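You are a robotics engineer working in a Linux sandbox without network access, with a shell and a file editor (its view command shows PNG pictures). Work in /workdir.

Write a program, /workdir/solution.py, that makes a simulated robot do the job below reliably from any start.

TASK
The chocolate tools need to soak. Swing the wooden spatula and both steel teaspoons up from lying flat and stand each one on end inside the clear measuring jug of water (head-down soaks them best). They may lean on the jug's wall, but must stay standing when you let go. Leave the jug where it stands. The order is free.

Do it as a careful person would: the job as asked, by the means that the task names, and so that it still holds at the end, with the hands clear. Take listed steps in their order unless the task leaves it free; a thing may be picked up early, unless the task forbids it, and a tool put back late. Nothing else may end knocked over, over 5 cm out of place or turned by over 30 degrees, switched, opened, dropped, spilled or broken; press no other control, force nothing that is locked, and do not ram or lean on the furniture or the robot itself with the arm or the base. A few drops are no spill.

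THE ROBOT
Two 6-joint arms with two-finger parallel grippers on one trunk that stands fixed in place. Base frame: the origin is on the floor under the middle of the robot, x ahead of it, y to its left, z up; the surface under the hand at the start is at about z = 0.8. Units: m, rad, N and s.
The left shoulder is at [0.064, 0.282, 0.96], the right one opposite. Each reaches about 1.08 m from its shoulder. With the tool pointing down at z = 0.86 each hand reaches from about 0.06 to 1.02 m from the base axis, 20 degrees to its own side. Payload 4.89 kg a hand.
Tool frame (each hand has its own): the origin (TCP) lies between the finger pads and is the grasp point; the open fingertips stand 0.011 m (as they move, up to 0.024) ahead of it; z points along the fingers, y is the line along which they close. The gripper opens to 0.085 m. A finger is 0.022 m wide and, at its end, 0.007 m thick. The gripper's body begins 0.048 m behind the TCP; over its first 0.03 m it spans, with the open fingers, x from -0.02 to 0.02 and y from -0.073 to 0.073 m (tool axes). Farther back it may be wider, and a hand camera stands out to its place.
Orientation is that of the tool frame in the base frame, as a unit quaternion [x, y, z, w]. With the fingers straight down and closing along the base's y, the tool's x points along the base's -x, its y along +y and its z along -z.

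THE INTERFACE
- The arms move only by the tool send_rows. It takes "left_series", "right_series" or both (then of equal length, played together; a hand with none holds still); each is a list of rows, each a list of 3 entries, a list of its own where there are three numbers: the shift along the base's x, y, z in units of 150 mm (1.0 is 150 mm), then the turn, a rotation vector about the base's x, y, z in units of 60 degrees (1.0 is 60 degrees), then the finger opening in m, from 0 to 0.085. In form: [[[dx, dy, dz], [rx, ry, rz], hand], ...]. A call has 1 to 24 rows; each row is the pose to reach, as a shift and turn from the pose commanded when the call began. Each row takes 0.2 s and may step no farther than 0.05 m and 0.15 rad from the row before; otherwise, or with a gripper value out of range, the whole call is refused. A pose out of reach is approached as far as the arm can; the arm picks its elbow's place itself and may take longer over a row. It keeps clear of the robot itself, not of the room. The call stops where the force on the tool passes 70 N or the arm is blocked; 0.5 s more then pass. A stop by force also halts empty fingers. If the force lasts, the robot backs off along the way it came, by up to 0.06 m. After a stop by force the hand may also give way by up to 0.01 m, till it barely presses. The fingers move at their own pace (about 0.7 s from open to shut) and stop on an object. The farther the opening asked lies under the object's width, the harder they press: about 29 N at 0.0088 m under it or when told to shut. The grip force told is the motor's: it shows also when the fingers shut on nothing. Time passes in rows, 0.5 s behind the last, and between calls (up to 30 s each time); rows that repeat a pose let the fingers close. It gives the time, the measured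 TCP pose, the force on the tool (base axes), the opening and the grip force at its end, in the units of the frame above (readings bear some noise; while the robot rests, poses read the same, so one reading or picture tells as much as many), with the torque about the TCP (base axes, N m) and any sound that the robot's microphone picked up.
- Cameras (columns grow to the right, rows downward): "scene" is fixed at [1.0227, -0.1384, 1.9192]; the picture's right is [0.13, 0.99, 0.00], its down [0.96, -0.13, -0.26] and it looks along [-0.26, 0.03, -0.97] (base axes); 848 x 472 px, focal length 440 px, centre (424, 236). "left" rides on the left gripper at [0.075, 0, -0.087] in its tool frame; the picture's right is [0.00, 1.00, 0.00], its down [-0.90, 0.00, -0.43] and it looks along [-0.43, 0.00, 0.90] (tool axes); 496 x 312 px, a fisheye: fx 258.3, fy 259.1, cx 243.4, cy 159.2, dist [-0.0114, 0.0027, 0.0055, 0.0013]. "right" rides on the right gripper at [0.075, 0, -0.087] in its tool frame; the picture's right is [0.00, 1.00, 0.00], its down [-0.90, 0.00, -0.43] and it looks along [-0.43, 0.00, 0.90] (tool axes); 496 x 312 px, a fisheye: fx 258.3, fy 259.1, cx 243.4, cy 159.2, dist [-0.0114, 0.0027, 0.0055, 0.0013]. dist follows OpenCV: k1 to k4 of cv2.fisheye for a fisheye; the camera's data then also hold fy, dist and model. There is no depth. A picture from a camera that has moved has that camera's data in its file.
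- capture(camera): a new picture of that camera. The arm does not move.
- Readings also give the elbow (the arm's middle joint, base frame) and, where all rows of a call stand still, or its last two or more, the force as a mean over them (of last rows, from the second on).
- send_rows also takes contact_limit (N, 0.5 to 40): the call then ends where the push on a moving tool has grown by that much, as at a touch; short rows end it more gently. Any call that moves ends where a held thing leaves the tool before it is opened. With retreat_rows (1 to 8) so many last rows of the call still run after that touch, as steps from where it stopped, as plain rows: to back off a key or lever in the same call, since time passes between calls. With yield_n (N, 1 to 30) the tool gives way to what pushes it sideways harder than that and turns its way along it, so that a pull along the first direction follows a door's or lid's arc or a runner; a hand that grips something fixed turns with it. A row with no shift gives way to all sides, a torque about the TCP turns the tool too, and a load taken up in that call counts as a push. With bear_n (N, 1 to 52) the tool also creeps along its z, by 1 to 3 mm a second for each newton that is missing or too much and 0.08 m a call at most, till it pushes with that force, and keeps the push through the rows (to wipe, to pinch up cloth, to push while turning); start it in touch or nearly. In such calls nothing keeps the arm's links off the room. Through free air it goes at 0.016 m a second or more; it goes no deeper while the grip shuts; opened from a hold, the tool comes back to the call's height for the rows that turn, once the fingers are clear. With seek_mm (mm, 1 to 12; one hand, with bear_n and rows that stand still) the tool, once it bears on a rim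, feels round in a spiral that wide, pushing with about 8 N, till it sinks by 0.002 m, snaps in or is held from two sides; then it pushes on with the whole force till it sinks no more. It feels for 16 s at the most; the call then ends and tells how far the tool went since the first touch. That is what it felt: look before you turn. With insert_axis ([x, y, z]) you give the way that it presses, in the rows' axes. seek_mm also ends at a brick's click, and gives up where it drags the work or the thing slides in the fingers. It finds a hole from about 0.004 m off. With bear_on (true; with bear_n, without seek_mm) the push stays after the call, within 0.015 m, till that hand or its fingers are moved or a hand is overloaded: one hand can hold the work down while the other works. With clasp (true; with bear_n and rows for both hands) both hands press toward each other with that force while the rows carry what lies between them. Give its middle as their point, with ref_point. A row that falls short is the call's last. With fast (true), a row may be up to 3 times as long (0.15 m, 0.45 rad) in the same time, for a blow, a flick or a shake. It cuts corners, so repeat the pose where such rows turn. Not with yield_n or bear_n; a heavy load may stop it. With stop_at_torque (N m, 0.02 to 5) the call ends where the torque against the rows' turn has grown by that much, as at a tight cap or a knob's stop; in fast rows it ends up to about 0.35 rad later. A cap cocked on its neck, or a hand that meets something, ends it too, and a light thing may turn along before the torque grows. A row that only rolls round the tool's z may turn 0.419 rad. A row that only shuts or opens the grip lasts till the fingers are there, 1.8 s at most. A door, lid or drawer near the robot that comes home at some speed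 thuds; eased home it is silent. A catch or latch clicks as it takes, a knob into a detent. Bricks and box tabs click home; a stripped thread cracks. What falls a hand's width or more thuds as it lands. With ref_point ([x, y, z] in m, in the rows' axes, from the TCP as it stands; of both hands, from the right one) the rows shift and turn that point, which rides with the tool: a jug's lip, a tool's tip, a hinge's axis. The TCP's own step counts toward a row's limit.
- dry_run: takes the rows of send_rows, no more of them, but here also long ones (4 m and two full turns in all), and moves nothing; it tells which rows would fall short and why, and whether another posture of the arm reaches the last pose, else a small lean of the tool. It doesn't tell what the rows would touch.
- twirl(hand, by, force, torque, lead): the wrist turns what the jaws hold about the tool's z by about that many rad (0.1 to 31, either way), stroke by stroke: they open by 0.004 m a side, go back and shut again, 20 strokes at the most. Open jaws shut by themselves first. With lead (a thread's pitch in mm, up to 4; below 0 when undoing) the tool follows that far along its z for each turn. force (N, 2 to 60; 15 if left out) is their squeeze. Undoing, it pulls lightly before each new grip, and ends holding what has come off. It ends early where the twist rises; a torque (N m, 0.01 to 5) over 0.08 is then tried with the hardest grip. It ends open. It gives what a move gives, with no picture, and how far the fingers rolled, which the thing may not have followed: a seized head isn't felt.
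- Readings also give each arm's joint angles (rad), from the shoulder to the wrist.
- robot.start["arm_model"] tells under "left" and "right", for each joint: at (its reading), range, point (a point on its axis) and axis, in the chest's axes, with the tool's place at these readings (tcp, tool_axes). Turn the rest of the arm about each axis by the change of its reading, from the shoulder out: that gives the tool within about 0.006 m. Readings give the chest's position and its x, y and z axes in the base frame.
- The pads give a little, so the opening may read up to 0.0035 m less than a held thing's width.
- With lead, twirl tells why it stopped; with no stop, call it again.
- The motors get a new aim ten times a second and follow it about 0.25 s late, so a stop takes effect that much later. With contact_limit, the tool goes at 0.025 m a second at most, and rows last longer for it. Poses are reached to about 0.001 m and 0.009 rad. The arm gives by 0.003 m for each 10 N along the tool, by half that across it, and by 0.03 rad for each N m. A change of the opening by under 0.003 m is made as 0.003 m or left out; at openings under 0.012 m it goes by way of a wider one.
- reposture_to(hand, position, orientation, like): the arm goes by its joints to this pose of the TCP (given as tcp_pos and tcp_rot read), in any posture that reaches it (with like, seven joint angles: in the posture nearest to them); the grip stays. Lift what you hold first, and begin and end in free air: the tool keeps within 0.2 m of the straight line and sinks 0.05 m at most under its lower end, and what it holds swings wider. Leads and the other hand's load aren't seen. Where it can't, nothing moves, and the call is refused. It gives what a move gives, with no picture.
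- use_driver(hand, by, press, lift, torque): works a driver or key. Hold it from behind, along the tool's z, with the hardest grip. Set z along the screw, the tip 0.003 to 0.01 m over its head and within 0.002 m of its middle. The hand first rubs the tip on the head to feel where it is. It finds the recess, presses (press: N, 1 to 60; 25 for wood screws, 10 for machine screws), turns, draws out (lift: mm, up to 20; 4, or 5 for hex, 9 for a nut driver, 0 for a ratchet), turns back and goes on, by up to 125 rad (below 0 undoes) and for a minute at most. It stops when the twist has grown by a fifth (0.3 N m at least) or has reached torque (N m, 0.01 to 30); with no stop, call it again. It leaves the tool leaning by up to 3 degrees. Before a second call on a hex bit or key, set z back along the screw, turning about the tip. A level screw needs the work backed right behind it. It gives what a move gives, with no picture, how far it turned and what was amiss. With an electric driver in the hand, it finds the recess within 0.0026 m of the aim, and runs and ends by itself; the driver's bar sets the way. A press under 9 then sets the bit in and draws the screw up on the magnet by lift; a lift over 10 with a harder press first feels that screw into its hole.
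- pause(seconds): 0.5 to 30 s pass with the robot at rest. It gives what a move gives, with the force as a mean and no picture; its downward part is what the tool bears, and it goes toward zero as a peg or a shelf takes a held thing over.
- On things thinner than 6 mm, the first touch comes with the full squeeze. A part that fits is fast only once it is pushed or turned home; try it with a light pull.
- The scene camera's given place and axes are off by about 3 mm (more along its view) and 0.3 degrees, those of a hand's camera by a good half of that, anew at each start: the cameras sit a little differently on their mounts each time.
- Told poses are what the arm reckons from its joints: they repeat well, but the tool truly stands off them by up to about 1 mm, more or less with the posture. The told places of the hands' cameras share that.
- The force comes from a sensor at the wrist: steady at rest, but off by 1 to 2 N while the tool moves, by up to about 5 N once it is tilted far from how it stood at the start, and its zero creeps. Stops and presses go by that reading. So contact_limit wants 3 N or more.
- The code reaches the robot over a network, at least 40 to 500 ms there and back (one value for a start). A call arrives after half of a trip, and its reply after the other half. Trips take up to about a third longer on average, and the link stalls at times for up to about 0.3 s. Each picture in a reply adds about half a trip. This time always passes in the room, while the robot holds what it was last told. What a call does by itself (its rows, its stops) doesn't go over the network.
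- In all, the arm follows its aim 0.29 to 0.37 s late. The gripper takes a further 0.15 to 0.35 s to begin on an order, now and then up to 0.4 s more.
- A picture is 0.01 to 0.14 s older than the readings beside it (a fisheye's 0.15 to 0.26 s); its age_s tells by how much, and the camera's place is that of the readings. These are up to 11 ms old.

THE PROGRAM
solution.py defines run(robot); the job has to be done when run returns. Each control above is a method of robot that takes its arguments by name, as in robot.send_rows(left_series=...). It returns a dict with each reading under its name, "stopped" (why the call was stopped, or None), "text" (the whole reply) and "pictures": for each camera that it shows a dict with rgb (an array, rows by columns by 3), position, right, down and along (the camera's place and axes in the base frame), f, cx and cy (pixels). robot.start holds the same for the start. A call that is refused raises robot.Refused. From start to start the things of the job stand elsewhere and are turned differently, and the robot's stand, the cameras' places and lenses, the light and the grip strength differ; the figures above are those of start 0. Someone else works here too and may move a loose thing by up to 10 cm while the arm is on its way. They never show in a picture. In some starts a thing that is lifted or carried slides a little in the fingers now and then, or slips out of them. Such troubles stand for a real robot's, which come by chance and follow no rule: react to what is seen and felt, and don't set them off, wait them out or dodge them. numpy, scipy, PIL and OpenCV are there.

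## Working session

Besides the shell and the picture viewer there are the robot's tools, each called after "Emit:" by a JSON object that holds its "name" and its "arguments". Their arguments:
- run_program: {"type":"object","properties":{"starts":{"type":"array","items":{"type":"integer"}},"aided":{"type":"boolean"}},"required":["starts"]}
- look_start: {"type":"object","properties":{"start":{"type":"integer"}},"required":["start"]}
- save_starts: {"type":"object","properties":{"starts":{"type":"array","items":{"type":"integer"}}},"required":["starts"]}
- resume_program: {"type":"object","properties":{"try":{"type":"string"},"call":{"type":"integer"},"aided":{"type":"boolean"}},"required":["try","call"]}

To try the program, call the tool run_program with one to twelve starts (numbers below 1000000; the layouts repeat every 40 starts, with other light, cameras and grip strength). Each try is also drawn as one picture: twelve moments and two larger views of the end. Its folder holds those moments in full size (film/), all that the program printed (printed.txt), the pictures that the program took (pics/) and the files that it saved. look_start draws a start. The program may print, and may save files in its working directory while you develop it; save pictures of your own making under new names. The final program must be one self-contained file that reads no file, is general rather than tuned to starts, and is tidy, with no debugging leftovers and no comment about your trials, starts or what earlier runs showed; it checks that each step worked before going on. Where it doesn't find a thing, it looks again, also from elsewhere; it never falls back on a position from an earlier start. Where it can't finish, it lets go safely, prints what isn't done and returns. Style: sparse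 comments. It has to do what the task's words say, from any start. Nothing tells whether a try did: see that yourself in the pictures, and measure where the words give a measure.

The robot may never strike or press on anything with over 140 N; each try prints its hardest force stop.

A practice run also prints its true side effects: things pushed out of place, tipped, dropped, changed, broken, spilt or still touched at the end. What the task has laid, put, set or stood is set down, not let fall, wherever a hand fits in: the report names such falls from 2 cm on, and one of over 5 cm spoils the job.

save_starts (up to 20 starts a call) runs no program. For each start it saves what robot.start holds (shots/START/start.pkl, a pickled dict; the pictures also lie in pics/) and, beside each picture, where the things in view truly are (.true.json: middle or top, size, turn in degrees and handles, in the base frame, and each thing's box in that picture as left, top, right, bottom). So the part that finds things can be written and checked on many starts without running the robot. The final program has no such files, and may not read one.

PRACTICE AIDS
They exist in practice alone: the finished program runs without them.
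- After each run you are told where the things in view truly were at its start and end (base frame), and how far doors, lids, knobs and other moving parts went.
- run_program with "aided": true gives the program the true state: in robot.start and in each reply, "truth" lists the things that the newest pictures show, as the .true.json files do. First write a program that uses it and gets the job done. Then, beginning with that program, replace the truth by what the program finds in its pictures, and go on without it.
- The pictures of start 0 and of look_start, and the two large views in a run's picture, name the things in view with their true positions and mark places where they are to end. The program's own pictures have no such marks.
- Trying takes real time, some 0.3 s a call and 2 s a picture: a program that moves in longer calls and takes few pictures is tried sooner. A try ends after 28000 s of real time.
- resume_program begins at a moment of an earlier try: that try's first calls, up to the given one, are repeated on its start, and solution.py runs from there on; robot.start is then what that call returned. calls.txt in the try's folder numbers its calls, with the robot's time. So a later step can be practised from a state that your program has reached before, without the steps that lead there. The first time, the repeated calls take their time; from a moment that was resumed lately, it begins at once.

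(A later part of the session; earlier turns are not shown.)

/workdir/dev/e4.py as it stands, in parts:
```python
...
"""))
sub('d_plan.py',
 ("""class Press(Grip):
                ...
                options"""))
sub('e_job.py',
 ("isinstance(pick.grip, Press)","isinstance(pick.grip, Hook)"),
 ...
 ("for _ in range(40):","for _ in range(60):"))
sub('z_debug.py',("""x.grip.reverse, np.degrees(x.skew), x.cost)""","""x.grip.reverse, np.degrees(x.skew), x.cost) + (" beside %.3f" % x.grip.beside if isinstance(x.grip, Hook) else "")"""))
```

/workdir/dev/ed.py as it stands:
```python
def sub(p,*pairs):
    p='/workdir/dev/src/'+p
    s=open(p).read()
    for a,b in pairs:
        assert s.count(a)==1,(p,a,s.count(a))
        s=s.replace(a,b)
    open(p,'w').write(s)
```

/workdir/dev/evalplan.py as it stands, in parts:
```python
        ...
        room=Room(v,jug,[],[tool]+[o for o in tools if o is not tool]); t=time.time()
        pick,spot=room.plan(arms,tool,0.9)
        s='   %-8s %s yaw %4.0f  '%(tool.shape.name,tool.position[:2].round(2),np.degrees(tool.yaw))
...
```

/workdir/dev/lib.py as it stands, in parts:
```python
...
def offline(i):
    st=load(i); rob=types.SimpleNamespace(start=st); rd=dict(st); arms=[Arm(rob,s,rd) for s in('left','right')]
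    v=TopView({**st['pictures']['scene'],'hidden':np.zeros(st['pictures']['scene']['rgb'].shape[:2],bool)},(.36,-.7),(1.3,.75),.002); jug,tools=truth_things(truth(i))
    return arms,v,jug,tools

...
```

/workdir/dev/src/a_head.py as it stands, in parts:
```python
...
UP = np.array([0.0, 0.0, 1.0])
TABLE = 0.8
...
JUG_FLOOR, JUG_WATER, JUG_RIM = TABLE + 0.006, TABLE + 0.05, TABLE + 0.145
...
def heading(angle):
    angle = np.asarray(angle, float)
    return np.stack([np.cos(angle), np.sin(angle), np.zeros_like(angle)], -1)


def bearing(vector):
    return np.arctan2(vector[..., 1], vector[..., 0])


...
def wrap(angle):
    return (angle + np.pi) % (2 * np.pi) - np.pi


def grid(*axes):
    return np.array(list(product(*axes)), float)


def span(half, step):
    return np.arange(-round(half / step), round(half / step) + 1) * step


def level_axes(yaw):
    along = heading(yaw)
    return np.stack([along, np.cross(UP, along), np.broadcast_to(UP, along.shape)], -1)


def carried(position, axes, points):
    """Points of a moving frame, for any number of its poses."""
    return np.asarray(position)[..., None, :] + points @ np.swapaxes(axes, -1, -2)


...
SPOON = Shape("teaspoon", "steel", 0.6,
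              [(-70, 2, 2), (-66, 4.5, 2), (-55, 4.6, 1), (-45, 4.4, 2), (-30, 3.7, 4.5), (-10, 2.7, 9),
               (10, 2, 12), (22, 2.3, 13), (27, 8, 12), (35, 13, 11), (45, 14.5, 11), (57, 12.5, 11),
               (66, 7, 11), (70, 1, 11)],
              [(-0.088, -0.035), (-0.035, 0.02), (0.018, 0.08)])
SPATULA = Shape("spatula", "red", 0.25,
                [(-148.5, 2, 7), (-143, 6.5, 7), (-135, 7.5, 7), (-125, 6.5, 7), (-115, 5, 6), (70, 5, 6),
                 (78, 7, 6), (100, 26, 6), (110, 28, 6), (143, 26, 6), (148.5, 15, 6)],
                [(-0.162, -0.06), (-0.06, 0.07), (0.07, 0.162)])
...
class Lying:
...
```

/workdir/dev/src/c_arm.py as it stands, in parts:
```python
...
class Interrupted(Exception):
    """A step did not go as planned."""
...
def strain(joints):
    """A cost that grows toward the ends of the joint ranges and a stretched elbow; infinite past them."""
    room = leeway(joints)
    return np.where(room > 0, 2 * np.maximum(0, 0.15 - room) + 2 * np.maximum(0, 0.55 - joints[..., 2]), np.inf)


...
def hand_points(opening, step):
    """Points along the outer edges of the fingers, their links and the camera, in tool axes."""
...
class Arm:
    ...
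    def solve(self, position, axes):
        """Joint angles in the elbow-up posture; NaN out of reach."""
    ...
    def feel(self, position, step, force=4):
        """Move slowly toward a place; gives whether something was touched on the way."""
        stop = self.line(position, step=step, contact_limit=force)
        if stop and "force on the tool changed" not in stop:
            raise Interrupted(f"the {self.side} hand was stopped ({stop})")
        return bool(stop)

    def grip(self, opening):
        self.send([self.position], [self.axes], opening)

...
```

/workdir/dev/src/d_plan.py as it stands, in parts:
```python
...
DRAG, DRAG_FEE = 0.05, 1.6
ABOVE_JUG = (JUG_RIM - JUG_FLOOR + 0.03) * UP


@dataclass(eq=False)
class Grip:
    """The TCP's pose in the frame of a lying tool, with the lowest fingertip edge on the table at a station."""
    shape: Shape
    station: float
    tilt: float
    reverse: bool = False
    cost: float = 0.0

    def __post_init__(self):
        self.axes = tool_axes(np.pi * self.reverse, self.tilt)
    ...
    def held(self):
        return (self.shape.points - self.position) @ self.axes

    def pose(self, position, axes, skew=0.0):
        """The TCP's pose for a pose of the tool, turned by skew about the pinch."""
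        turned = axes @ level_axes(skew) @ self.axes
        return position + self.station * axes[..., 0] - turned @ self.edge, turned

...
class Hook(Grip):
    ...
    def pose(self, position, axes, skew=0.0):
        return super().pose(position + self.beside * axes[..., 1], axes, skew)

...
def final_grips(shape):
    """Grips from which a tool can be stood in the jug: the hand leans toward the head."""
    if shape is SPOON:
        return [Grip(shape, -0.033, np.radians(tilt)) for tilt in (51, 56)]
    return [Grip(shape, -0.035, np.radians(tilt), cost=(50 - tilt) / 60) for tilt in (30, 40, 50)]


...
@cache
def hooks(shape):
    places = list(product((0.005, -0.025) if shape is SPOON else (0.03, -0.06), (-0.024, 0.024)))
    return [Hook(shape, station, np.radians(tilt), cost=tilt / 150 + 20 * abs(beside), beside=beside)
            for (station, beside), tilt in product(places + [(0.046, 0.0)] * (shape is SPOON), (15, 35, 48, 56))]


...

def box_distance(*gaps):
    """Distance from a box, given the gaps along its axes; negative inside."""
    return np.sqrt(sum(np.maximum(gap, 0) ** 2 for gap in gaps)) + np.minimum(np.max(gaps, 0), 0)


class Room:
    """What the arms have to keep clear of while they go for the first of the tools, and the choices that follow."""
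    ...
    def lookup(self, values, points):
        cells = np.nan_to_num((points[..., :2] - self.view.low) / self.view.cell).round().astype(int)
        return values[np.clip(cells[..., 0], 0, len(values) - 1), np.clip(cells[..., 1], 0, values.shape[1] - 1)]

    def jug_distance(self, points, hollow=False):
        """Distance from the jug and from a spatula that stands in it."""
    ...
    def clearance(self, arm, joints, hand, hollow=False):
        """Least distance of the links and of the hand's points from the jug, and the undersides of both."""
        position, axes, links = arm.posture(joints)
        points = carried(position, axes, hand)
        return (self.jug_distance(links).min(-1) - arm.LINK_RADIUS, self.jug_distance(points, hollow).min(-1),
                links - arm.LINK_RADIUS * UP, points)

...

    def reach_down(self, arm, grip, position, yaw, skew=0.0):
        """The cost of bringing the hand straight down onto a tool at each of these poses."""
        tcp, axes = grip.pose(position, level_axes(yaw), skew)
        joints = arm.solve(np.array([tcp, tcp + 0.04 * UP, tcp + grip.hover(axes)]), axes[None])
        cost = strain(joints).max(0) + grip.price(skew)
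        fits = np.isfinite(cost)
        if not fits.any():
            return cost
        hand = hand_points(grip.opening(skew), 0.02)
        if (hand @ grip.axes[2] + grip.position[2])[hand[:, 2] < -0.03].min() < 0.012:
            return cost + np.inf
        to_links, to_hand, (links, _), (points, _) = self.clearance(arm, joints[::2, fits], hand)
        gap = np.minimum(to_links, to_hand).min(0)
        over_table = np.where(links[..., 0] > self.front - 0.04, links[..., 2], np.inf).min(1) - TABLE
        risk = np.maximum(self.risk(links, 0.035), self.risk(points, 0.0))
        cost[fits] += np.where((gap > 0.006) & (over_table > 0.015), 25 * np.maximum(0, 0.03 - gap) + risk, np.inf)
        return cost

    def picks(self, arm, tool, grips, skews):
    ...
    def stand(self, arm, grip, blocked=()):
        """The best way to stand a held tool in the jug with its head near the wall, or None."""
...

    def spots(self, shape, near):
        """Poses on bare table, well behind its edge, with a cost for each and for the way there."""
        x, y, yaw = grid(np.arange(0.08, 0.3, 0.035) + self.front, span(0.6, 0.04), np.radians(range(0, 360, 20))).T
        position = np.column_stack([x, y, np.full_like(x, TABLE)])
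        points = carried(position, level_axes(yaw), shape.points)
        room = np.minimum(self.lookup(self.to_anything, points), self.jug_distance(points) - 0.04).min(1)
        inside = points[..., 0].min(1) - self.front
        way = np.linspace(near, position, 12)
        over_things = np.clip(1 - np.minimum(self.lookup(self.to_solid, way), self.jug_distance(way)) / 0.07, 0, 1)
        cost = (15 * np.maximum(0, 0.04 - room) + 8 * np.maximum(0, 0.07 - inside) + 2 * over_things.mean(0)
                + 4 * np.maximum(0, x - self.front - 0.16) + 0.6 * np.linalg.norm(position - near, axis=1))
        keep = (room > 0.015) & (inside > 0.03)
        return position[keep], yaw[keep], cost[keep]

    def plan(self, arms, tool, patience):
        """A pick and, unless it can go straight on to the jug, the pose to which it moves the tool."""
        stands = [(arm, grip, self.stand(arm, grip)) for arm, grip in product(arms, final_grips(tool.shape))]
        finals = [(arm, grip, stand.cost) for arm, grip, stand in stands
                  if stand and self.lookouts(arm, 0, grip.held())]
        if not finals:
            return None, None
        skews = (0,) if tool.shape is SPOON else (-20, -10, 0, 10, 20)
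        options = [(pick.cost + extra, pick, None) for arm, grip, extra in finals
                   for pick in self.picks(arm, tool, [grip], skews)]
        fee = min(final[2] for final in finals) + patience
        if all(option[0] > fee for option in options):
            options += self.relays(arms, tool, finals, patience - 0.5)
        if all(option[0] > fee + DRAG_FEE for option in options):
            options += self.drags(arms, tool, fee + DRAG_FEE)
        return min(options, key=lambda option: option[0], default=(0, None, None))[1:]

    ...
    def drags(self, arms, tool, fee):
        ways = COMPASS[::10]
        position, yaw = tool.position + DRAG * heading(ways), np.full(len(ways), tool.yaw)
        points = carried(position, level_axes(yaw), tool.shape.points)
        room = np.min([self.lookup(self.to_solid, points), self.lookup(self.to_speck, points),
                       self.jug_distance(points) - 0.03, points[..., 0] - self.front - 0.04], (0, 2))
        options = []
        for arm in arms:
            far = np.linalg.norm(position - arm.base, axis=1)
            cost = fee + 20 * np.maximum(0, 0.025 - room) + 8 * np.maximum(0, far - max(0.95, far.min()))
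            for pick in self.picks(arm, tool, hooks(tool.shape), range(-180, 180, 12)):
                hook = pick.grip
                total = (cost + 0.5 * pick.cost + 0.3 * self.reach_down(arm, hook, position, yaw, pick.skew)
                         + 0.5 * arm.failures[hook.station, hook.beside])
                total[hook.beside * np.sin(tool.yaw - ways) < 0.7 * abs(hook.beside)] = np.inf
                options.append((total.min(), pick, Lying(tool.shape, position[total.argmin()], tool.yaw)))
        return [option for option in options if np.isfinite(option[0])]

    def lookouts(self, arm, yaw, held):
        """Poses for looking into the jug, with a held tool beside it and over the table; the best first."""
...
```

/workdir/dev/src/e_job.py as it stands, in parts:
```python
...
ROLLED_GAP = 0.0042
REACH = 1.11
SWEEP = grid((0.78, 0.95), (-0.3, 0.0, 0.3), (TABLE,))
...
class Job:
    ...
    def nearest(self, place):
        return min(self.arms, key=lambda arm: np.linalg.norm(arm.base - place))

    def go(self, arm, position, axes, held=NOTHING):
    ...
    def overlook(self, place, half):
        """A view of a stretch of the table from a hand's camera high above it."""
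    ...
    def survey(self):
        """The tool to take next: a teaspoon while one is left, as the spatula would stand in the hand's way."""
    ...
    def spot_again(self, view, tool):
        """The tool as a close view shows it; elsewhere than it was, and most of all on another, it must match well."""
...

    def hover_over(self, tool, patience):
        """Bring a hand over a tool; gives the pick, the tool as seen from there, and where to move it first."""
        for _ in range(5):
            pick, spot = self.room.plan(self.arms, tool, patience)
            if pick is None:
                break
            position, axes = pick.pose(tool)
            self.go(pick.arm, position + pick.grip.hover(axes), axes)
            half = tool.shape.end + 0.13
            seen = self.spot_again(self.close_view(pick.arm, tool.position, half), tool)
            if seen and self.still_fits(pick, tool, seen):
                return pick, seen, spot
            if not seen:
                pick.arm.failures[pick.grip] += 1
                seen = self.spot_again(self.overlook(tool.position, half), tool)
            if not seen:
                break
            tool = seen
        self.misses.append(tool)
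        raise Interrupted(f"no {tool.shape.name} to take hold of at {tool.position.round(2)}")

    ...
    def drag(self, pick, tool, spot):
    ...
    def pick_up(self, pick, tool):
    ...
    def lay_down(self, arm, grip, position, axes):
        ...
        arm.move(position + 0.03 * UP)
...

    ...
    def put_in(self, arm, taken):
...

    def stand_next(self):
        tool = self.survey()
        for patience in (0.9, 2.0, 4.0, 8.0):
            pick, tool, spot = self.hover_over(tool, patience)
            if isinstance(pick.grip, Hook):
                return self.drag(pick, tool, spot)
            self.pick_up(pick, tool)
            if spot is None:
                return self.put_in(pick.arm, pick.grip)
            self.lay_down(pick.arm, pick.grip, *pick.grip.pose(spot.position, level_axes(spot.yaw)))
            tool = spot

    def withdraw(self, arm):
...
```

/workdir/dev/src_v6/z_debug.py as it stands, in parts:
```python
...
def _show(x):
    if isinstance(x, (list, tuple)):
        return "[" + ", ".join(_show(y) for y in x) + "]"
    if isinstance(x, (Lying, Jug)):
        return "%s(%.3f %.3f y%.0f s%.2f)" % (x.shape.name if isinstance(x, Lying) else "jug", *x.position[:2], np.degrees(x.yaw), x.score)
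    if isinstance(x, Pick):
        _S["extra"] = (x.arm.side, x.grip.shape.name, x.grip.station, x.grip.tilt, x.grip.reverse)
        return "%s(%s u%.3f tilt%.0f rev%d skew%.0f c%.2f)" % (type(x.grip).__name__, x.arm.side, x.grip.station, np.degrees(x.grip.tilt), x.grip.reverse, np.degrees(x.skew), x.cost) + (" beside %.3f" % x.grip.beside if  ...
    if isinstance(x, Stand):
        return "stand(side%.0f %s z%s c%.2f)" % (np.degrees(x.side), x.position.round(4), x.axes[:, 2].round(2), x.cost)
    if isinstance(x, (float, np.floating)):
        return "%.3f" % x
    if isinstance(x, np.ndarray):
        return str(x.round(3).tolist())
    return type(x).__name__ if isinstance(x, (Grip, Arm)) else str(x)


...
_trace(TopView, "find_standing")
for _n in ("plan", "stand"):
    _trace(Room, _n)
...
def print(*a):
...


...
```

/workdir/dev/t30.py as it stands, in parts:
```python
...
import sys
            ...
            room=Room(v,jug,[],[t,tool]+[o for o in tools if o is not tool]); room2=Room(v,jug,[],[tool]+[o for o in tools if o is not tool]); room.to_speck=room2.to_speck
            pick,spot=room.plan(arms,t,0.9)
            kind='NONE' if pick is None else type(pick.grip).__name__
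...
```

```bash
cd /workdir/dev; export OMP_NUM_THREADS=1 OPENBLAS_NUM_THREADS=1; python - <<'EOF'
from ed import sub
sub('d_plan.py',
('''@cache
def hooks(shape):''','''@cache
def raking_grips():
    """Grips that let the spatula reach far ahead of the hand."""
    return [Grip(SPATULA, station, np.radians(tilt), cost=-10 * station)
            for station, tilt in product((-0.04, -0.065, -0.09), (48, 56))]


@cache
def hooks(shape):'''),
('''def box_distance(*gaps):''','''@dataclass
class Rake:
    """A pose of the TCP that bears the held spatula's edge on the table beyond a teaspoon, and the stroke."""
    position: np.ndarray
    axes: np.ndarray
    stroke: np.ndarray
    cost: float


def box_distance(*gaps):'''),
('''        to_links, to_hand, (links, _), (points, _) = self.clearance(arm, joints[::2, fits], hand)
        gap = np.minimum(to_links, to_hand).min(0)
        over_table = np.where(links[..., 0] > self.front - 0.04, links[..., 2], np.inf).min(1) - TABLE
        risk = np.maximum(self.risk(links, 0.035), self.risk(points, 0.0))
        cost[fits] += np.where((gap > 0.006) & (over_table > 0.015), 25 * np.maximum(0, 0.03 - gap) + risk, np.inf)
        return cost
''','''        cost[fits] += self.crowding(arm, joints[::2, fits], hand)
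        return cost
'''),
('''    def reach_down(self, arm, grip, position, yaw, skew=0.0):''','''    def crowding(self, arm, joints, hand):
        """The cost of coming near the jug, the table and its clutter on ways that each pass through a few postures."""
        to_links, to_hand, links, points = self.clearance(arm, joints, hand)
        gap = np.minimum(to_links, to_hand).min(0)
        over_table = np.where(links[..., 0] > self.front - 0.04, links[..., 2], np.inf).min((0, 2)) - TABLE
        risk = np.maximum(self.risk(links, 0.035), self.risk(points, 0.0)).max(0)
        return np.where((gap > 0.006) & (over_table > 0.015), 25 * np.maximum(0, 0.03 - gap) + risk, np.inf)

    def cramping(self, points):
        """The cost of sliding each row of points so near to other things or the table's edge."""
        room = np.min([self.lookup(self.to_solid, points), self.lookup(self.to_speck, points),
                       self.jug_distance(points) - 0.03, points[..., 0] - self.front - 0.04], (0, 2))
        return 20 * np.maximum(0, 0.025 - room)

    def reach_down(self, arm, grip, position, yaw, skew=0.0):'''),
('''    def spots(self, shape, near):''','''    def rake(self, arm, grip, spoon):
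        """The best way to draw a teaspoon nearer with the spatula, held face down and steep, or None."""
        outward = bearing(spoon.position - arm.base)
        yaw, pitch, length = grid(outward + span(0.6, 0.1), np.radians((44, 50, 56)), (0.07, 0.11)).T
        x, y, _ = np.moveaxis((spoon.points - spoon.position) @ level_axes(yaw), -1, 0)
        edge = spoon.position + (np.where(np.abs(y) < 0.03, x, 0).max(1) + 0.015)[:, None] * heading(yaw)
        turn = Rotation.from_euler("ZYX", np.column_stack([yaw, pitch, np.full_like(yaw, np.pi)])).as_matrix()
        position, axes = edge + turn @ (grip.position - SPATULA.tip) - 0.015 * UP, turn @ grip.axes
        stroke = -length[:, None] * heading(yaw)
        joints = arm.solve(np.array([position, position + stroke, position + ABOVE_TABLE]), axes[None])
        blade = carried(edge, level_axes(yaw), grid((-0.03, 0, 0.02), span(0.028, 0.014), (0,)))
        swept = np.concatenate([blade, spoon.points + 0.8 * stroke[:, None]], 1)
        cost = (strain(joints).max(0) + self.crowding(arm, joints, hand_points(0.01, 0.02)) + self.cramping(swept)
                + 8 * np.maximum(0, np.linalg.norm(spoon.position + stroke - arm.base, axis=1) - 1.02))
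        best = np.nan_to_num(cost, nan=np.inf).argmin()
        return Rake(position[best], axes[best], stroke[best], cost[best]) if np.isfinite(cost[best]) else None

    def spots(self, shape, near):'''),
('''    def plan(self, arms, tool, patience):
        """A pick and, unless it can go straight on to the jug, the pose to which it moves the tool."""
        stands = [(arm, grip, self.stand(arm, grip)) for arm, grip in product(arms, final_grips(tool.shape))]
        finals = [(arm, grip, stand.cost) for arm, grip, stand in stands
                  if stand and self.lookouts(arm, 0, grip.held())]
        if not finals:''','''    def finals(self, arms, shape):
        """The arms and grips with which a tool can be stood in the jug, each with its cost."""
        stands = [(arm, grip, self.stand(arm, grip)) for arm, grip in product(arms, final_grips(shape))]
        return [(arm, grip, stand.cost) for arm, grip, stand in stands if stand and self.lookouts(arm, 0, grip.held())]

    def plan(self, arms, tool, finals, patience):
        """A pick and, unless it is one of the finals, the pose to which it moves the tool."""
        if not finals:'''),
('''        points = carried(position, level_axes(yaw), tool.shape.points)
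        room = np.min([self.lookup(self.to_solid, points), self.lookup(self.to_speck, points),
                       self.jug_distance(points) - 0.03, points[..., 0] - self.front - 0.04], (0, 2))
        options = []
''','''        fee = fee + self.cramping(carried(position, level_axes(yaw), tool.shape.points))
        options = []
'''),
("cost = fee + 20 * np.maximum(0, 0.025 - room) + 8 * np.maximum(0, far - max(0.95, far.min()))","cost = fee + 8 * np.maximum(0, far - max(0.95, far.min()))"),
("ABOVE_JUG = (JUG_RIM - JUG_FLOOR + 0.03) * UP","ABOVE_JUG, ABOVE_TABLE = (JUG_RIM - JUG_FLOOR + 0.03) * UP, 0.1 * UP"),
)
sub('e_job.py',
("REACH = 1.11","NEAR, REACH = 1.0, 1.19"),
("def hover_over(self, tool, patience):","def hover_over(self, tool, finals, patience):"),
("self.room.plan(self.arms, tool, patience)","self.room.plan(self.arms, tool, finals, patience)"),
('''    def stand_next(self):
        tool = self.survey()
        for patience in (0.9, 2.0, 4.0, 8.0):
            pick, tool, spot = self.hover_over(tool, patience)
            if isinstance(pick.grip, Hook):
                return self.drag(pick, tool, spot)
            self.pick_up(pick, tool)
            if spot is None:
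                return self.put_in(pick.arm, pick.grip)
            self.lay_down(pick.arm, pick.grip, *pick.grip.pose(spot.position, level_axes(spot.yaw)))
            tool = spot
''','''    def take(self, tool, finals):
        """Work toward holding a tool in one of the final grips; gives the pick once it is held so."""
        for patience in (0.9, 2.0, 4.0, 8.0):
            pick, tool, spot = self.hover_over(tool, finals, patience)
            if isinstance(pick.grip, Hook):
                self.drag(pick, tool, spot)
                break
            self.pick_up(pick, tool)
            if spot is None:
                return pick
            self.lay_down(pick.arm, pick.grip, *pick.grip.pose(spot.position, level_axes(spot.yaw)))
            tool = spot
        return None

    def rake_in(self, far):
        """Draw a teaspoon that no fingertip reaches nearer with the spatula."""
        room = self.room
        tools = sorted(room.others, key=lambda tool: tool.shape is SPOON)
        spoon = self.spot_again(self.overlook(far.position, 0.2), far)
        if not (spoon and tools and tools[0].shape is SPATULA):
            self.misses.append(far)
            raise Interrupted(f"no teaspoon within reach at {far.position.round(2)}")
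        rakes = {(arm, grip): room.rake(arm, grip, spoon) for arm, grip in product(self.arms, raking_grips())}
        finals = [(arm, grip, rake.cost) for (arm, grip), rake in rakes.items() if rake]
        self.room = Room(room.view, room.jug, self.standing, [*tools, spoon])
        pick = self.take(tools[0], finals) if finals else None
        if pick or not finals:
            self.misses.append(far)
        if pick:
            arm, rake = pick.arm, rakes[pick.arm, pick.grip]
            self.go(arm, rake.position + ABOVE_TABLE, rake.axes, pick.grip.held())
            arm.feel(rake.position, 0.005)
            arm.feel(arm.position + rake.stroke, 0.005, 8)

    def stand_next(self):
        tool = self.survey()
        finals = self.room.finals(self.arms, tool.shape)
        far = tool.shape is SPOON and apart_from_base(self.nearest(tool.position), tool) > NEAR
        if far and self.room.plan(self.arms, tool, finals, 8.0)[0] is None:
            self.rake_in(tool)
        elif pick := self.take(tool, finals):
            self.put_in(pick.arm, pick.grip)
'''.replace("apart_from_base(self.nearest(tool.position), tool)","np.linalg.norm(tool.position - self.nearest(tool.position).base)")))
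EOF
sed -i 's/room.plan(arms,tool,0.9)/room.plan(arms,tool,room.finals(arms,tool.shape),0.9)/' evalplan.py
sed -i 's/room.plan(arms,t,0.9)/room.plan(arms,t,room.finals(arms,SPOON),0.9)/' t30.py
python evalplan.py > p1.txt 2>&1; diff <(sed 's/[0-9.]*s$//' p2.txt) <(sed 's/[0-9.]*s$//' p1.txt) | head -30
cat > t31.py <<'EOF'
from lib import *
import sys,time
rng=np.random.default_rng(0); tot=Counter()
for i in range(20):
    arms,v,jug,tools=offline(i)
    for tool in tools[:2]:
        arm=min(arms,key=lambda a:np.linalg.norm(a.base-tool.position)); d0=np.hypot(*(tool.position-arm.base)[:2])
        if d0<0.98: continue
        res=[]
        room=Room(v,jug,[],[tool]+[o for o in tools if o is not tool])
        for k in range(6):
            way=rng.uniform(-.6,.6); dist=0.05+0.01*k
            t=Lying(SPOON,tool.position+dist*heading(way),tool.yaw); d=np.hypot(*(t.position-arm.base)[:2])
            if d<1.07: continue
            R=[(r.cost+g.cost,a.side[0],g.station,round(np.degrees(g.tilt)),r) for a in arms for g in raking_grips() if (r:=room.rake(a,g,t))]
            if R:
                b=min(R,key=lambda x:x[0]); res.append('%.3f: %s u%.3f t%d c%.1f L%.2f'%(d,b[1],b[2],b[3],b[4].cost,np.linalg.norm(b[4].stroke)))
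            else: res.append('%.3f: NONE'%d)
        print(i,'rel %4.0f'%(np.degrees(wrap(tool.yaw-bearing(tool.position-arm.base)))),res,flush=True)
EOF
python t31.py
```

```text
0 rel   -6 ['1.086: r u-0.040 t48 c0.0 L0.11', '1.089: r u-0.040 t48 c0.1 L0.11', '1.088: r u-0.040 t56 c0.0 L0.11', '1.094: r u-0.040 t56 c0.0 L0.11', '1.124: r u-0.040 t56 c0.4 L0.11', '1.132: r u-0.065 t56 c0.3 L0.11']
0 rel -133 ['1.076: l u-0.040 t48 c0.9 L0.11']
1 rel -111 ['1.091: l u-0.040 t48 c0.0 L0.11', '1.108: l u-0.040 t56 c0.2 L0.11', '1.113: l u-0.040 t56 c0.0 L0.11', '1.130: l u-0.040 t48 c0.1 L0.11', '1.123: l u-0.040 t56 c0.0 L0.11', '1.147: l u-0.040 t48 c0.4 L0.11']
2 rel  -88 ['1.081: r u-0.040 t56 c0.1 L0.11', '1.090: r u-0.040 t56 c0.2 L0.11']
3 rel  -48 ['1.074: r u-0.040 t48 c0.1 L0.07', '1.080: r u-0.040 t48 c0.1 L0.07', '1.091: r u-0.040 t48 c0.1 L0.11', '1.101: r u-0.040 t56 c0.2 L0.11', '1.114: r u-0.040 t56 c0.3 L0.11', '1.124: r u-0.040 t56 c0.2 L0.11']
6 rel   -3 ['1.086: r u-0.040 t48 c0.0 L0.11', '1.094: r u-0.040 t56 c0.0 L0.11', '1.095: r u-0.040 t48 c0.0 L0.11']
8 rel  159 ['1.079: r u-0.040 t56 c0.1 L0.07', '1.088: r u-0.040 t56 c0.0 L0.11', '1.102: r u-0.040 t56 c0.0 L0.11', '1.105: r u-0.040 t56 c0.0 L0.11']
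8 rel   49 ['1.089: l u-0.040 t48 c0.0 L0.11', '1.102: l u-0.040 t48 c0.0 L0.11', '1.112: l u-0.040 t48 c0.0 L0.11', '1.102: l u-0.040 t48 c0.0 L0.11', '1.132: l u-0.040 t56 c0.1 L0.11', '1.134: l u-0.040 t56 c0.1 L0.11']
9 rel -170 ['1.074: l u-0.040 t56 c0.2 L0.07', '1.098: l u-0.040 t56 c0.3 L0.11', '1.085: l u-0.040 t56 c0.4 L0.11', '1.115: l u-0.040 t56 c0.5 L0.11']
10 rel  -76 ['1.074: r u-0.040 t48 c0.3 L0.07', '1.076: r u-0.040 t56 c0.4 L0.11', '1.096: r u-0.040 t48 c0.4 L0.11', '1.110: r u-0.040 t48 c0.5 L0.11', '1.104: r u-0.040 t48 c0.5 L0.11', '1.099: r u-0.040 t48 c0.4 L0.11']
12 rel  -69 ['1.088: r u-0.040 t56 c0.0 L0.11']
12 rel   15 ['1.087: l u-0.040 t56 c0.0 L0.11', '1.094: l u-0.040 t56 c0.0 L0.11', '1.102: l u-0.040 t56 c0.0 L0.11', '1.094: l u-0.040 t56 c0.0 L0.11']
13 rel -170 ['1.108: r u-0.040 t56 c0.1 L0.11', '1.115: r u-0.040 t56 c0.2 L0.11', '1.129: r u-0.065 t56 c0.3 L0.11', '1.138: r u-0.065 t56 c0.6 L0.11', '1.149: r u-0.090 t56 c0.6 L0.11', '1.150: r u-0.090 t56 c0.6 L0.11']
16 rel -156 ['1.107: l u-0.040 t56 c0.0 L0.11', '1.131: l u-0.065 t56 c0.2 L0.11', '1.131: l u-0.065 t56 c0.1 L0.11', '1.150: l u-0.065 t56 c0.4 L0.11', '1.158: l u-0.065 t56 c0.5 L0.11', '1.154: l u-0.065 t56 c0.5 L0.11']
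17 rel   16 ['1.085: l u-0.040 t48 c0.0 L0.11', '1.086: l u-0.040 t48 c0.3 L0.11']
19 rel  159 ['1.087: r u-0.040 t56 c0.8 L0.11', '1.096: r u-0.040 t48 c0.7 L0.11', '1.084: r u-0.040 t48 c0.4 L0.11', '1.118: r u-0.040 t56 c0.5 L0.11', '1.125: r u-0.040 t56 c0.6 L0.11', '1.136: r u-0.040 t56 c0.8 L0.11']
```

```bash
cd /workdir/dev; python - <<'EOF'
from ed import sub
sub('z_debug.py',('''    if isinstance(x, Stand):''','''    if isinstance(x, Rake):
        return "rake(%s z%s stroke%s c%.2f)" % (x.position.round(3), x.axes[:, 2].round(2), x.stroke.round(3), x.cost)
    if isinstance(x, Stand):'''),('for _n in ("plan", "stand"):','for _n in ("plan", "stand", "rake"):'))
EOF
cat > zz_force2.py <<'EOF'


_plain_next = Job.stand_next
_raked = []


def _forced_next(self):
    tool = self.survey()
    if tool.shape is SPOON and np.linalg.norm(tool.position - self.nearest(tool.position).base) > 1.0 and len(_raked) < 6:
        _raked.append(tool)
        return self.rake_in(tool)
    finals = self.room.finals(self.arms, tool.shape)
    if pick := self.take(tool, finals):
        self.put_in(pick.arm, pick.grip)


Job.stand_next = _forced_next
EOF
./build.sh
```

```text
1488 ../solution.py
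```

Emit:
{"name": "run_program", "arguments": {"starts": [29], "aided": true}}

```text
start 29: the program ran to its end; ended at 433 s after 220 calls; force stops 0; side effects: none; picture: runs/024_start29/film.png
truly, at the start (base frame, m): stirring spoon middle [1.088, 0.173, 0.807], turned 121.0 degrees; measuring jug middle [0.699, -0.238, 0.872], turned -62.0 degrees; teaspoon middle [1.066, -0.173, 0.807], turned -66.0 degrees; wooden spatula middle [0.801, 0.082, 0.806], turned 37.0 degrees
truly, at the end (base frame, m): stirring spoon middle [0.719, -0.247, 0.872], turned 141.0 degrees; measuring jug middle [0.699, -0.238, 0.872], turned -62.0 degrees; teaspoon middle [0.699, -0.189, 0.872], turned -96.0 degrees; wooden spatula middle [0.641, -0.233, 0.95], turned 9.0 degrees
truly, parts that move: ink pad lid turns from 0 (shut) to 178 (open) degrees: 178 at the start, 178 to 178 on the way, 178 at the end
433 The spatula and both teaspoons stand in the jug.
```

```bash
cd /workdir; grep -E "PIC|PLAN|SURVEY|PRINT|RAKE|SPOT|rake_in" runs/024_start29/log.txt | cut -c1-240 | head -70; diff <(cat dev/src/[a-z]_*.py) solution.py && echo "solution.py = debug build of src"
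```

```text
   1.3 PIC 1 scene survey L[1.088, 0.173, 0.807] y121 t0 z[0.8, 0.814] J[0.699, -0.238, 0.872] y-62 t0 z[0.8, 0.945] R[1.066, -0.173, 0.807] y-66 t0 z[0.8, 0.814] W[0.801, 0.082, 0.806] y37 t0 z[0.8, 0.811]
  10.5 PIC 2 right survey/find_jug/look_at_jug L[1.088, 0.173, 0.807] y121 t0 z[0.8, 0.814] J[0.699, -0.238, 0.872] y-62 t0 z[0.8, 0.945] R[1.066, -0.173, 0.807] y-66 t0 z[0.8, 0.814] W[0.801, 0.082, 0.806] y37 t0 z[0.8, 0.811]
  10.5 SURVEY teaspoon(1.069 -0.171 y-66 s0.83) 30.6s
  10.5 PLAN [Hook(right u0.046 tilt56 rev0 skew108 c0.49) beside 0.000, teaspoon(1.026 -0.196 y-66 s1.00)] 1.9s
  10.5 PLAN [Hook(right u0.046 tilt56 rev0 skew108 c0.49) beside 0.000, teaspoon(1.026 -0.196 y-66 s1.00)] 1.9s
  32.3 PIC 3 right take/hover_over L[1.088, 0.173, 0.807] y121 t0 z[0.8, 0.814] J[0.699, -0.238, 0.872] y-62 t0 z[0.8, 0.945] R[1.066, -0.173, 0.807] y-66 t0 z[0.8, 0.814] W[0.801, 0.082, 0.806] y37 t0 z[0.8, 0.811]
  32.3 SPOT_AGAIN teaspoon(1.063 -0.175 y-66 s0.72) 2.5s
  62.1 PIC 4 scene survey L[1.088, 0.173, 0.807] y121 t0 z[0.8, 0.814] J[0.699, -0.238, 0.872] y-62 t0 z[0.8, 0.945] R[1.063, -0.176, 0.807] y-72 t13 z[0.797, 0.818] W[0.801, 0.082, 0.806] y37 t0 z[0.8, 0.811]
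  62.1 SURVEY teaspoon(1.090 0.175 y122 s0.79) 13.5s
  62.1 PLAN [Grip(left u0.003 tilt-40 rev0 skew30 c1.53), teaspoon(0.751 0.160 y240 s1.00)] 1.3s
  62.1 PLAN [Grip(left u0.003 tilt-40 rev0 skew30 c1.53), teaspoon(0.751 0.160 y240 s1.00)] 1.4s
  79.5 PIC 5 left take/hover_over L[1.088, 0.173, 0.807] y121 t0 z[0.8, 0.814] J[0.699, -0.238, 0.872] y-62 t0 z[0.8, 0.945] R[1.063, -0.176, 0.807] y-72 t13 z[0.797, 0.818] W[0.801, 0.082, 0.806] y37 t0 z[0.8, 0.811]
  79.5 SPOT_AGAIN teaspoon(1.087 0.176 y122 s0.69) 4.0s
 119.2 PLAN [Grip(left u-0.033 tilt56 rev0 skew0 c0.00), None] 0.0s
 125.8 PIC 6 left take/hover_over L[0.743, 0.168, 0.807] y-136 t0 z[0.8, 0.814] J[0.699, -0.238, 0.872] y-62 t0 z[0.8, 0.945] R[1.063, -0.176, 0.807] y-72 t13 z[0.797, 0.818] W[0.801, 0.082, 0.806] y37 t0 z[0.8, 0.811]
 125.8 SPOT_AGAIN teaspoon(0.741 0.168 y-135 s0.68) 2.5s
 125.8 PLAN [Grip(left u-0.033 tilt51 rev0 skew0 c0.01), None] 0.0s
 133.0 PIC 7 left take/hover_over L[0.743, 0.168, 0.807] y-136 t0 z[0.8, 0.814] J[0.699, -0.238, 0.872] y-62 t0 z[0.8, 0.945] R[1.063, -0.176, 0.807] y-72 t13 z[0.797, 0.818] W[0.801, 0.082, 0.806] y37 t0 z[0.8, 0.811]
 133.0 SPOT_AGAIN teaspoon(0.741 0.168 y-135 s0.74) 2.6s
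 159.3 PIC 8 left put_in/look_at_jug L[0.715, -0.14, 1.041] y142 t60 z[0.976, 1.105] J[0.699, -0.238, 0.872] y-62 t0 z[0.8, 0.945] R[1.063, -0.176, 0.807] y-72 t13 z[0.797, 0.818] W[0.801, 0.082, 0.806] y37 t0 z[0.8, 0.811]
 177.6 PIC 9 left put_in/lower L[0.715, -0.243, 0.873] y146 t82 z[0.802, 0.943] J[0.699, -0.238, 0.872] y-62 t0 z[0.8, 0.945] R[1.063, -0.176, 0.807] y-72 t13 z[0.797, 0.818] W[0.801, 0.082, 0.806] y37 t0 z[0.8, 0.811]
 191.6 PIC 10 left put_in/let_go/look_at_jug L[0.719, -0.247, 0.872] y142 t77 z[0.802, 0.942] J[0.699, -0.238, 0.872] y-62 t0 z[0.8, 0.945] R[1.063, -0.176, 0.807] y-72 t13 z[0.797, 0.818] W[0.801, 0.082, 0.806] y37 t0 z[0.8, 0.811]
 199.5 PIC 11 scene survey L[0.719, -0.247, 0.872] y142 t77 z[0.802, 0.942] J[0.699, -0.238, 0.872] y-62 t0 z[0.8, 0.945] R[1.063, -0.176, 0.807] y-72 t13 z[0.797, 0.818] W[0.801, 0.082, 0.806] y37 t0 z[0.8, 0.811]
 199.5 SURVEY teaspoon(1.067 -0.174 y-72 s0.76) 10.9s
 199.5 PLAN [Grip(right u-0.030 tilt48 rev1 skew-50 c2.07), teaspoon(0.786 -0.440 y60 s1.00)] 1.7s
 199.5 PLAN [Grip(right u-0.030 tilt48 rev1 skew-50 c2.07), teaspoon(0.786 -0.440 y60 s1.00)] 1.9s
 218.5 PIC 12 right take/hover_over L[0.719, -0.247, 0.872] y142 t77 z[0.802, 0.942] J[0.699, -0.238, 0.872] y-62 t0 z[0.8, 0.945] R[1.063, -0.176, 0.807] y-72 t13 z[0.797, 0.818] W[0.801, 0.082, 0.806] y37 t0 z[0.8, 0.811]
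 218.5 SPOT_AGAIN teaspoon(1.061 -0.178 y-71 s0.71) 2.1s
 268.7 PLAN [Grip(right u-0.033 tilt56 rev0 skew0 c0.00), None] 0.0s
 280.0 PIC 13 right take/hover_over L[0.719, -0.247, 0.872] y142 t77 z[0.802, 0.942] J[0.699, -0.238, 0.872] y-62 t0 z[0.8, 0.945] R[0.775, -0.435, 0.807] y77 t18 z[0.796, 0.819] W[0.801, 0.082, 0.806] y37 t0 z[0.8, 0.811]
 280.0 SPOT_AGAIN teaspoon(0.773 -0.436 y76 s0.74) 2.3s
 280.0 PLAN [Grip(right u-0.033 tilt56 rev0 skew0 c0.00), None] 0.0s
 286.9 PIC 14 right take/hover_over L[0.719, -0.247, 0.872] y142 t77 z[0.802, 0.942] J[0.699, -0.238, 0.872] y-62 t0 z[0.8, 0.945] R[0.775, -0.435, 0.807] y77 t18 z[0.796, 0.819] W[0.801, 0.082, 0.806] y37 t0 z[0.8, 0.811]
 286.9 SPOT_AGAIN teaspoon(0.773 -0.437 y77 s0.75) 2.5s
 317.3 PIC 15 right put_in/look_at_jug L[0.719, -0.247, 0.872] y142 t77 z[0.802, 0.942] J[0.699, -0.238, 0.872] y-62 t0 z[0.8, 0.945] R[0.764, -0.274, 1.04] y-97 t67 z[0.972, 1.108] W[0.801, 0.082, 0.806] y37 t0 z[0.8, 0.811]
 334.7 PIC 16 right put_in/lower L[0.719, -0.247, 0.872] y142 t77 z[0.802, 0.942] J[0.699, -0.238, 0.872] y-62 t0 z[0.8, 0.945] R[0.697, -0.196, 0.873] y-82 t85 z[0.802, 0.944] W[0.801, 0.082, 0.806] y37 t0 z[0.8, 0.811]
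 347.1 PIC 17 right put_in/let_go/look_at_jug L[0.719, -0.247, 0.872] y142 t77 z[0.802, 0.942] J[0.699, -0.238, 0.872] y-62 t0 z[0.8, 0.945] R[0.699, -0.189, 0.872] y-96 t80 z[0.801, 0.943] W[0.801, 0.082, 0.806] y37 t0 z[0.8, 0.811]
 355.2 PIC 18 scene survey L[0.719, -0.247, 0.872] y142 t77 z[0.802, 0.942] J[0.699, -0.238, 0.872] y-62 t0 z[0.8, 0.945] R[0.699, -0.189, 0.872] y-96 t80 z[0.801, 0.943] W[0.801, 0.082, 0.806] y37 t0 z[0.8, 0.811]
 355.2 SURVEY spatula(0.802 0.082 y37 s0.73) 6.9s
 355.2 PLAN [Grip(left u-0.035 tilt50 rev0 skew-10 c0.19), None] 0.0s
 370.0 PIC 19 left take/hover_over L[0.719, -0.247, 0.872] y142 t77 z[0.802, 0.942] J[0.699, -0.238, 0.872] y-62 t0 z[0.8, 0.945] R[0.699, -0.189, 0.872] y-96 t80 z[0.801, 0.943] W[0.801, 0.082, 0.806] y37 t0 z[0.8, 0.811]
 370.0 SPOT_AGAIN spatula(0.802 0.082 y38 s0.69) 1.3s
 398.3 PIC 20 left put_in/look_at_jug L[0.719, -0.247, 0.872] y142 t77 z[0.802, 0.942] J[0.699, -0.238, 0.872] y-62 t0 z[0.8, 0.945] R[0.699, -0.189, 0.872] y-96 t80 z[0.801, 0.943] W[0.67, -0.138, 1.108] y171 t60 z[0.975, 1.241]
 416.3 PIC 21 left put_in/lower L[0.719, -0.247, 0.872] y142 t77 z[0.802, 0.942] J[0.699, -0.238, 0.872] y-62 t0 z[0.8, 0.945] R[0.699, -0.189, 0.872] y-96 t80 z[0.801, 0.943] W[0.646, -0.232, 0.951] y7 t98 z[0.803, 1.099]
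 425.3 PIC 22 left put_in/let_go L[0.719, -0.247, 0.872] y141 t77 z[0.802, 0.942] J[0.699, -0.238, 0.872] y-62 t0 z[0.8, 0.945] R[0.699, -0.189, 0.872] y-96 t80 z[0.801, 0.943] W[0.641, -0.233, 0.95] y9 t100 z[0.802, 1.098]
 432.6 PRINT The spatula and both teaspoons stand in the jug.
 432.6 PIC 23 scene  L[0.719, -0.247, 0.872] y141 t77 z[0.802, 0.942] J[0.699, -0.238, 0.872] y-62 t0 z[0.8, 0.945] R[0.699, -0.189, 0.872] y-96 t80 z[0.801, 0.943] W[0.641, -0.233, 0.95] y9 t100 z[0.802, 1.098]
solution.py = debug build of src
```

```bash
cd /workdir; grep -E "drag" runs/024_start29/log.txt | cut -c1-200; sed -n '40,62p' runs/023_start29/calls.txt; ls runs | grep -i resum; grep -l "resum" runs/*/calls.txt | head
```

```text
  38.3   rows take/drag r 3 [1.0739, -0.2235, 0.8725] gap 0.0 F [2.0, -0.6, -0.3]  
  39.6   rows take/drag r 1 [1.0744, -0.2236, 0.8535] gap 0.0 F [2.3, -0.9, 0.1]  
  44.4   rows take/drag r 19 [1.074, -0.2246, 0.8271] gap 0.0 F [2.6, -0.9, 1.3] TOUCH 
  48.6   rows take/drag r 13 [1.0304, -0.2496, 0.8263] gap 0.0 F [2.5, -0.7, -0.4]  
  50.7   rows take/drag r 2 [1.0304, -0.2493, 0.8664] gap 0.0 F [2.7, -0.4, 0.3]  
40 93.0 s send_rows
41 94.7 s send_rows
42 96.7 s send_rows
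43 98.5 s send_rows
44 99.0 s dry_run
45 101.3 s send_rows
46 101.9 s dry_run
47 107.2 s send_rows
48 108.8 s pause
49 109.2 s capture
50 118.4 s pause
51 119.0 s capture
52 128.8 s dry_run
53 134.7 s send_rows
54 136.2 s pause
55 136.7 s capture
56 139.8 s dry_run
57 141.5 s send_rows
58 143.7 s send_rows
59 144.2 s dry_run
60 148.5 s send_rows
61 149.8 s send_rows
62 151.8 s send_rows
```

Emit:
{"name": "resume_program", "arguments": {"try": "023_start29", "call": 47, "aided": true}}

```text
start 29: the program ran to its end; ended at 770 s after 324 calls; force stops 0; side effects: none; picture: runs/025_start29/film.png
truly, at the start (base frame, m): stirring spoon middle [1.088, 0.173, 0.807], turned 121.0 degrees; measuring jug middle [0.699, -0.238, 0.872], turned -62.0 degrees; teaspoon middle [1.066, -0.173, 0.807], turned -66.0 degrees; wooden spatula middle [0.801, 0.082, 0.806], turned 37.0 degrees
truly, at the end (base frame, m): stirring spoon middle [0.728, -0.223, 0.872], turned -176.0 degrees; measuring jug middle [0.699, -0.238, 0.872], turned -62.0 degrees; teaspoon middle [0.676, -0.257, 0.872], turned 51.0 degrees; wooden spatula middle [0.647, -0.198, 0.95], turned -30.0 degrees
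truly, parts that move: ink pad lid turns from 0 (shut) to 178 (open) degrees: 178 at the start, 178 to 178 on the way, 178 at the end
769 The spatula and both teaspoons stand in the jug.
```

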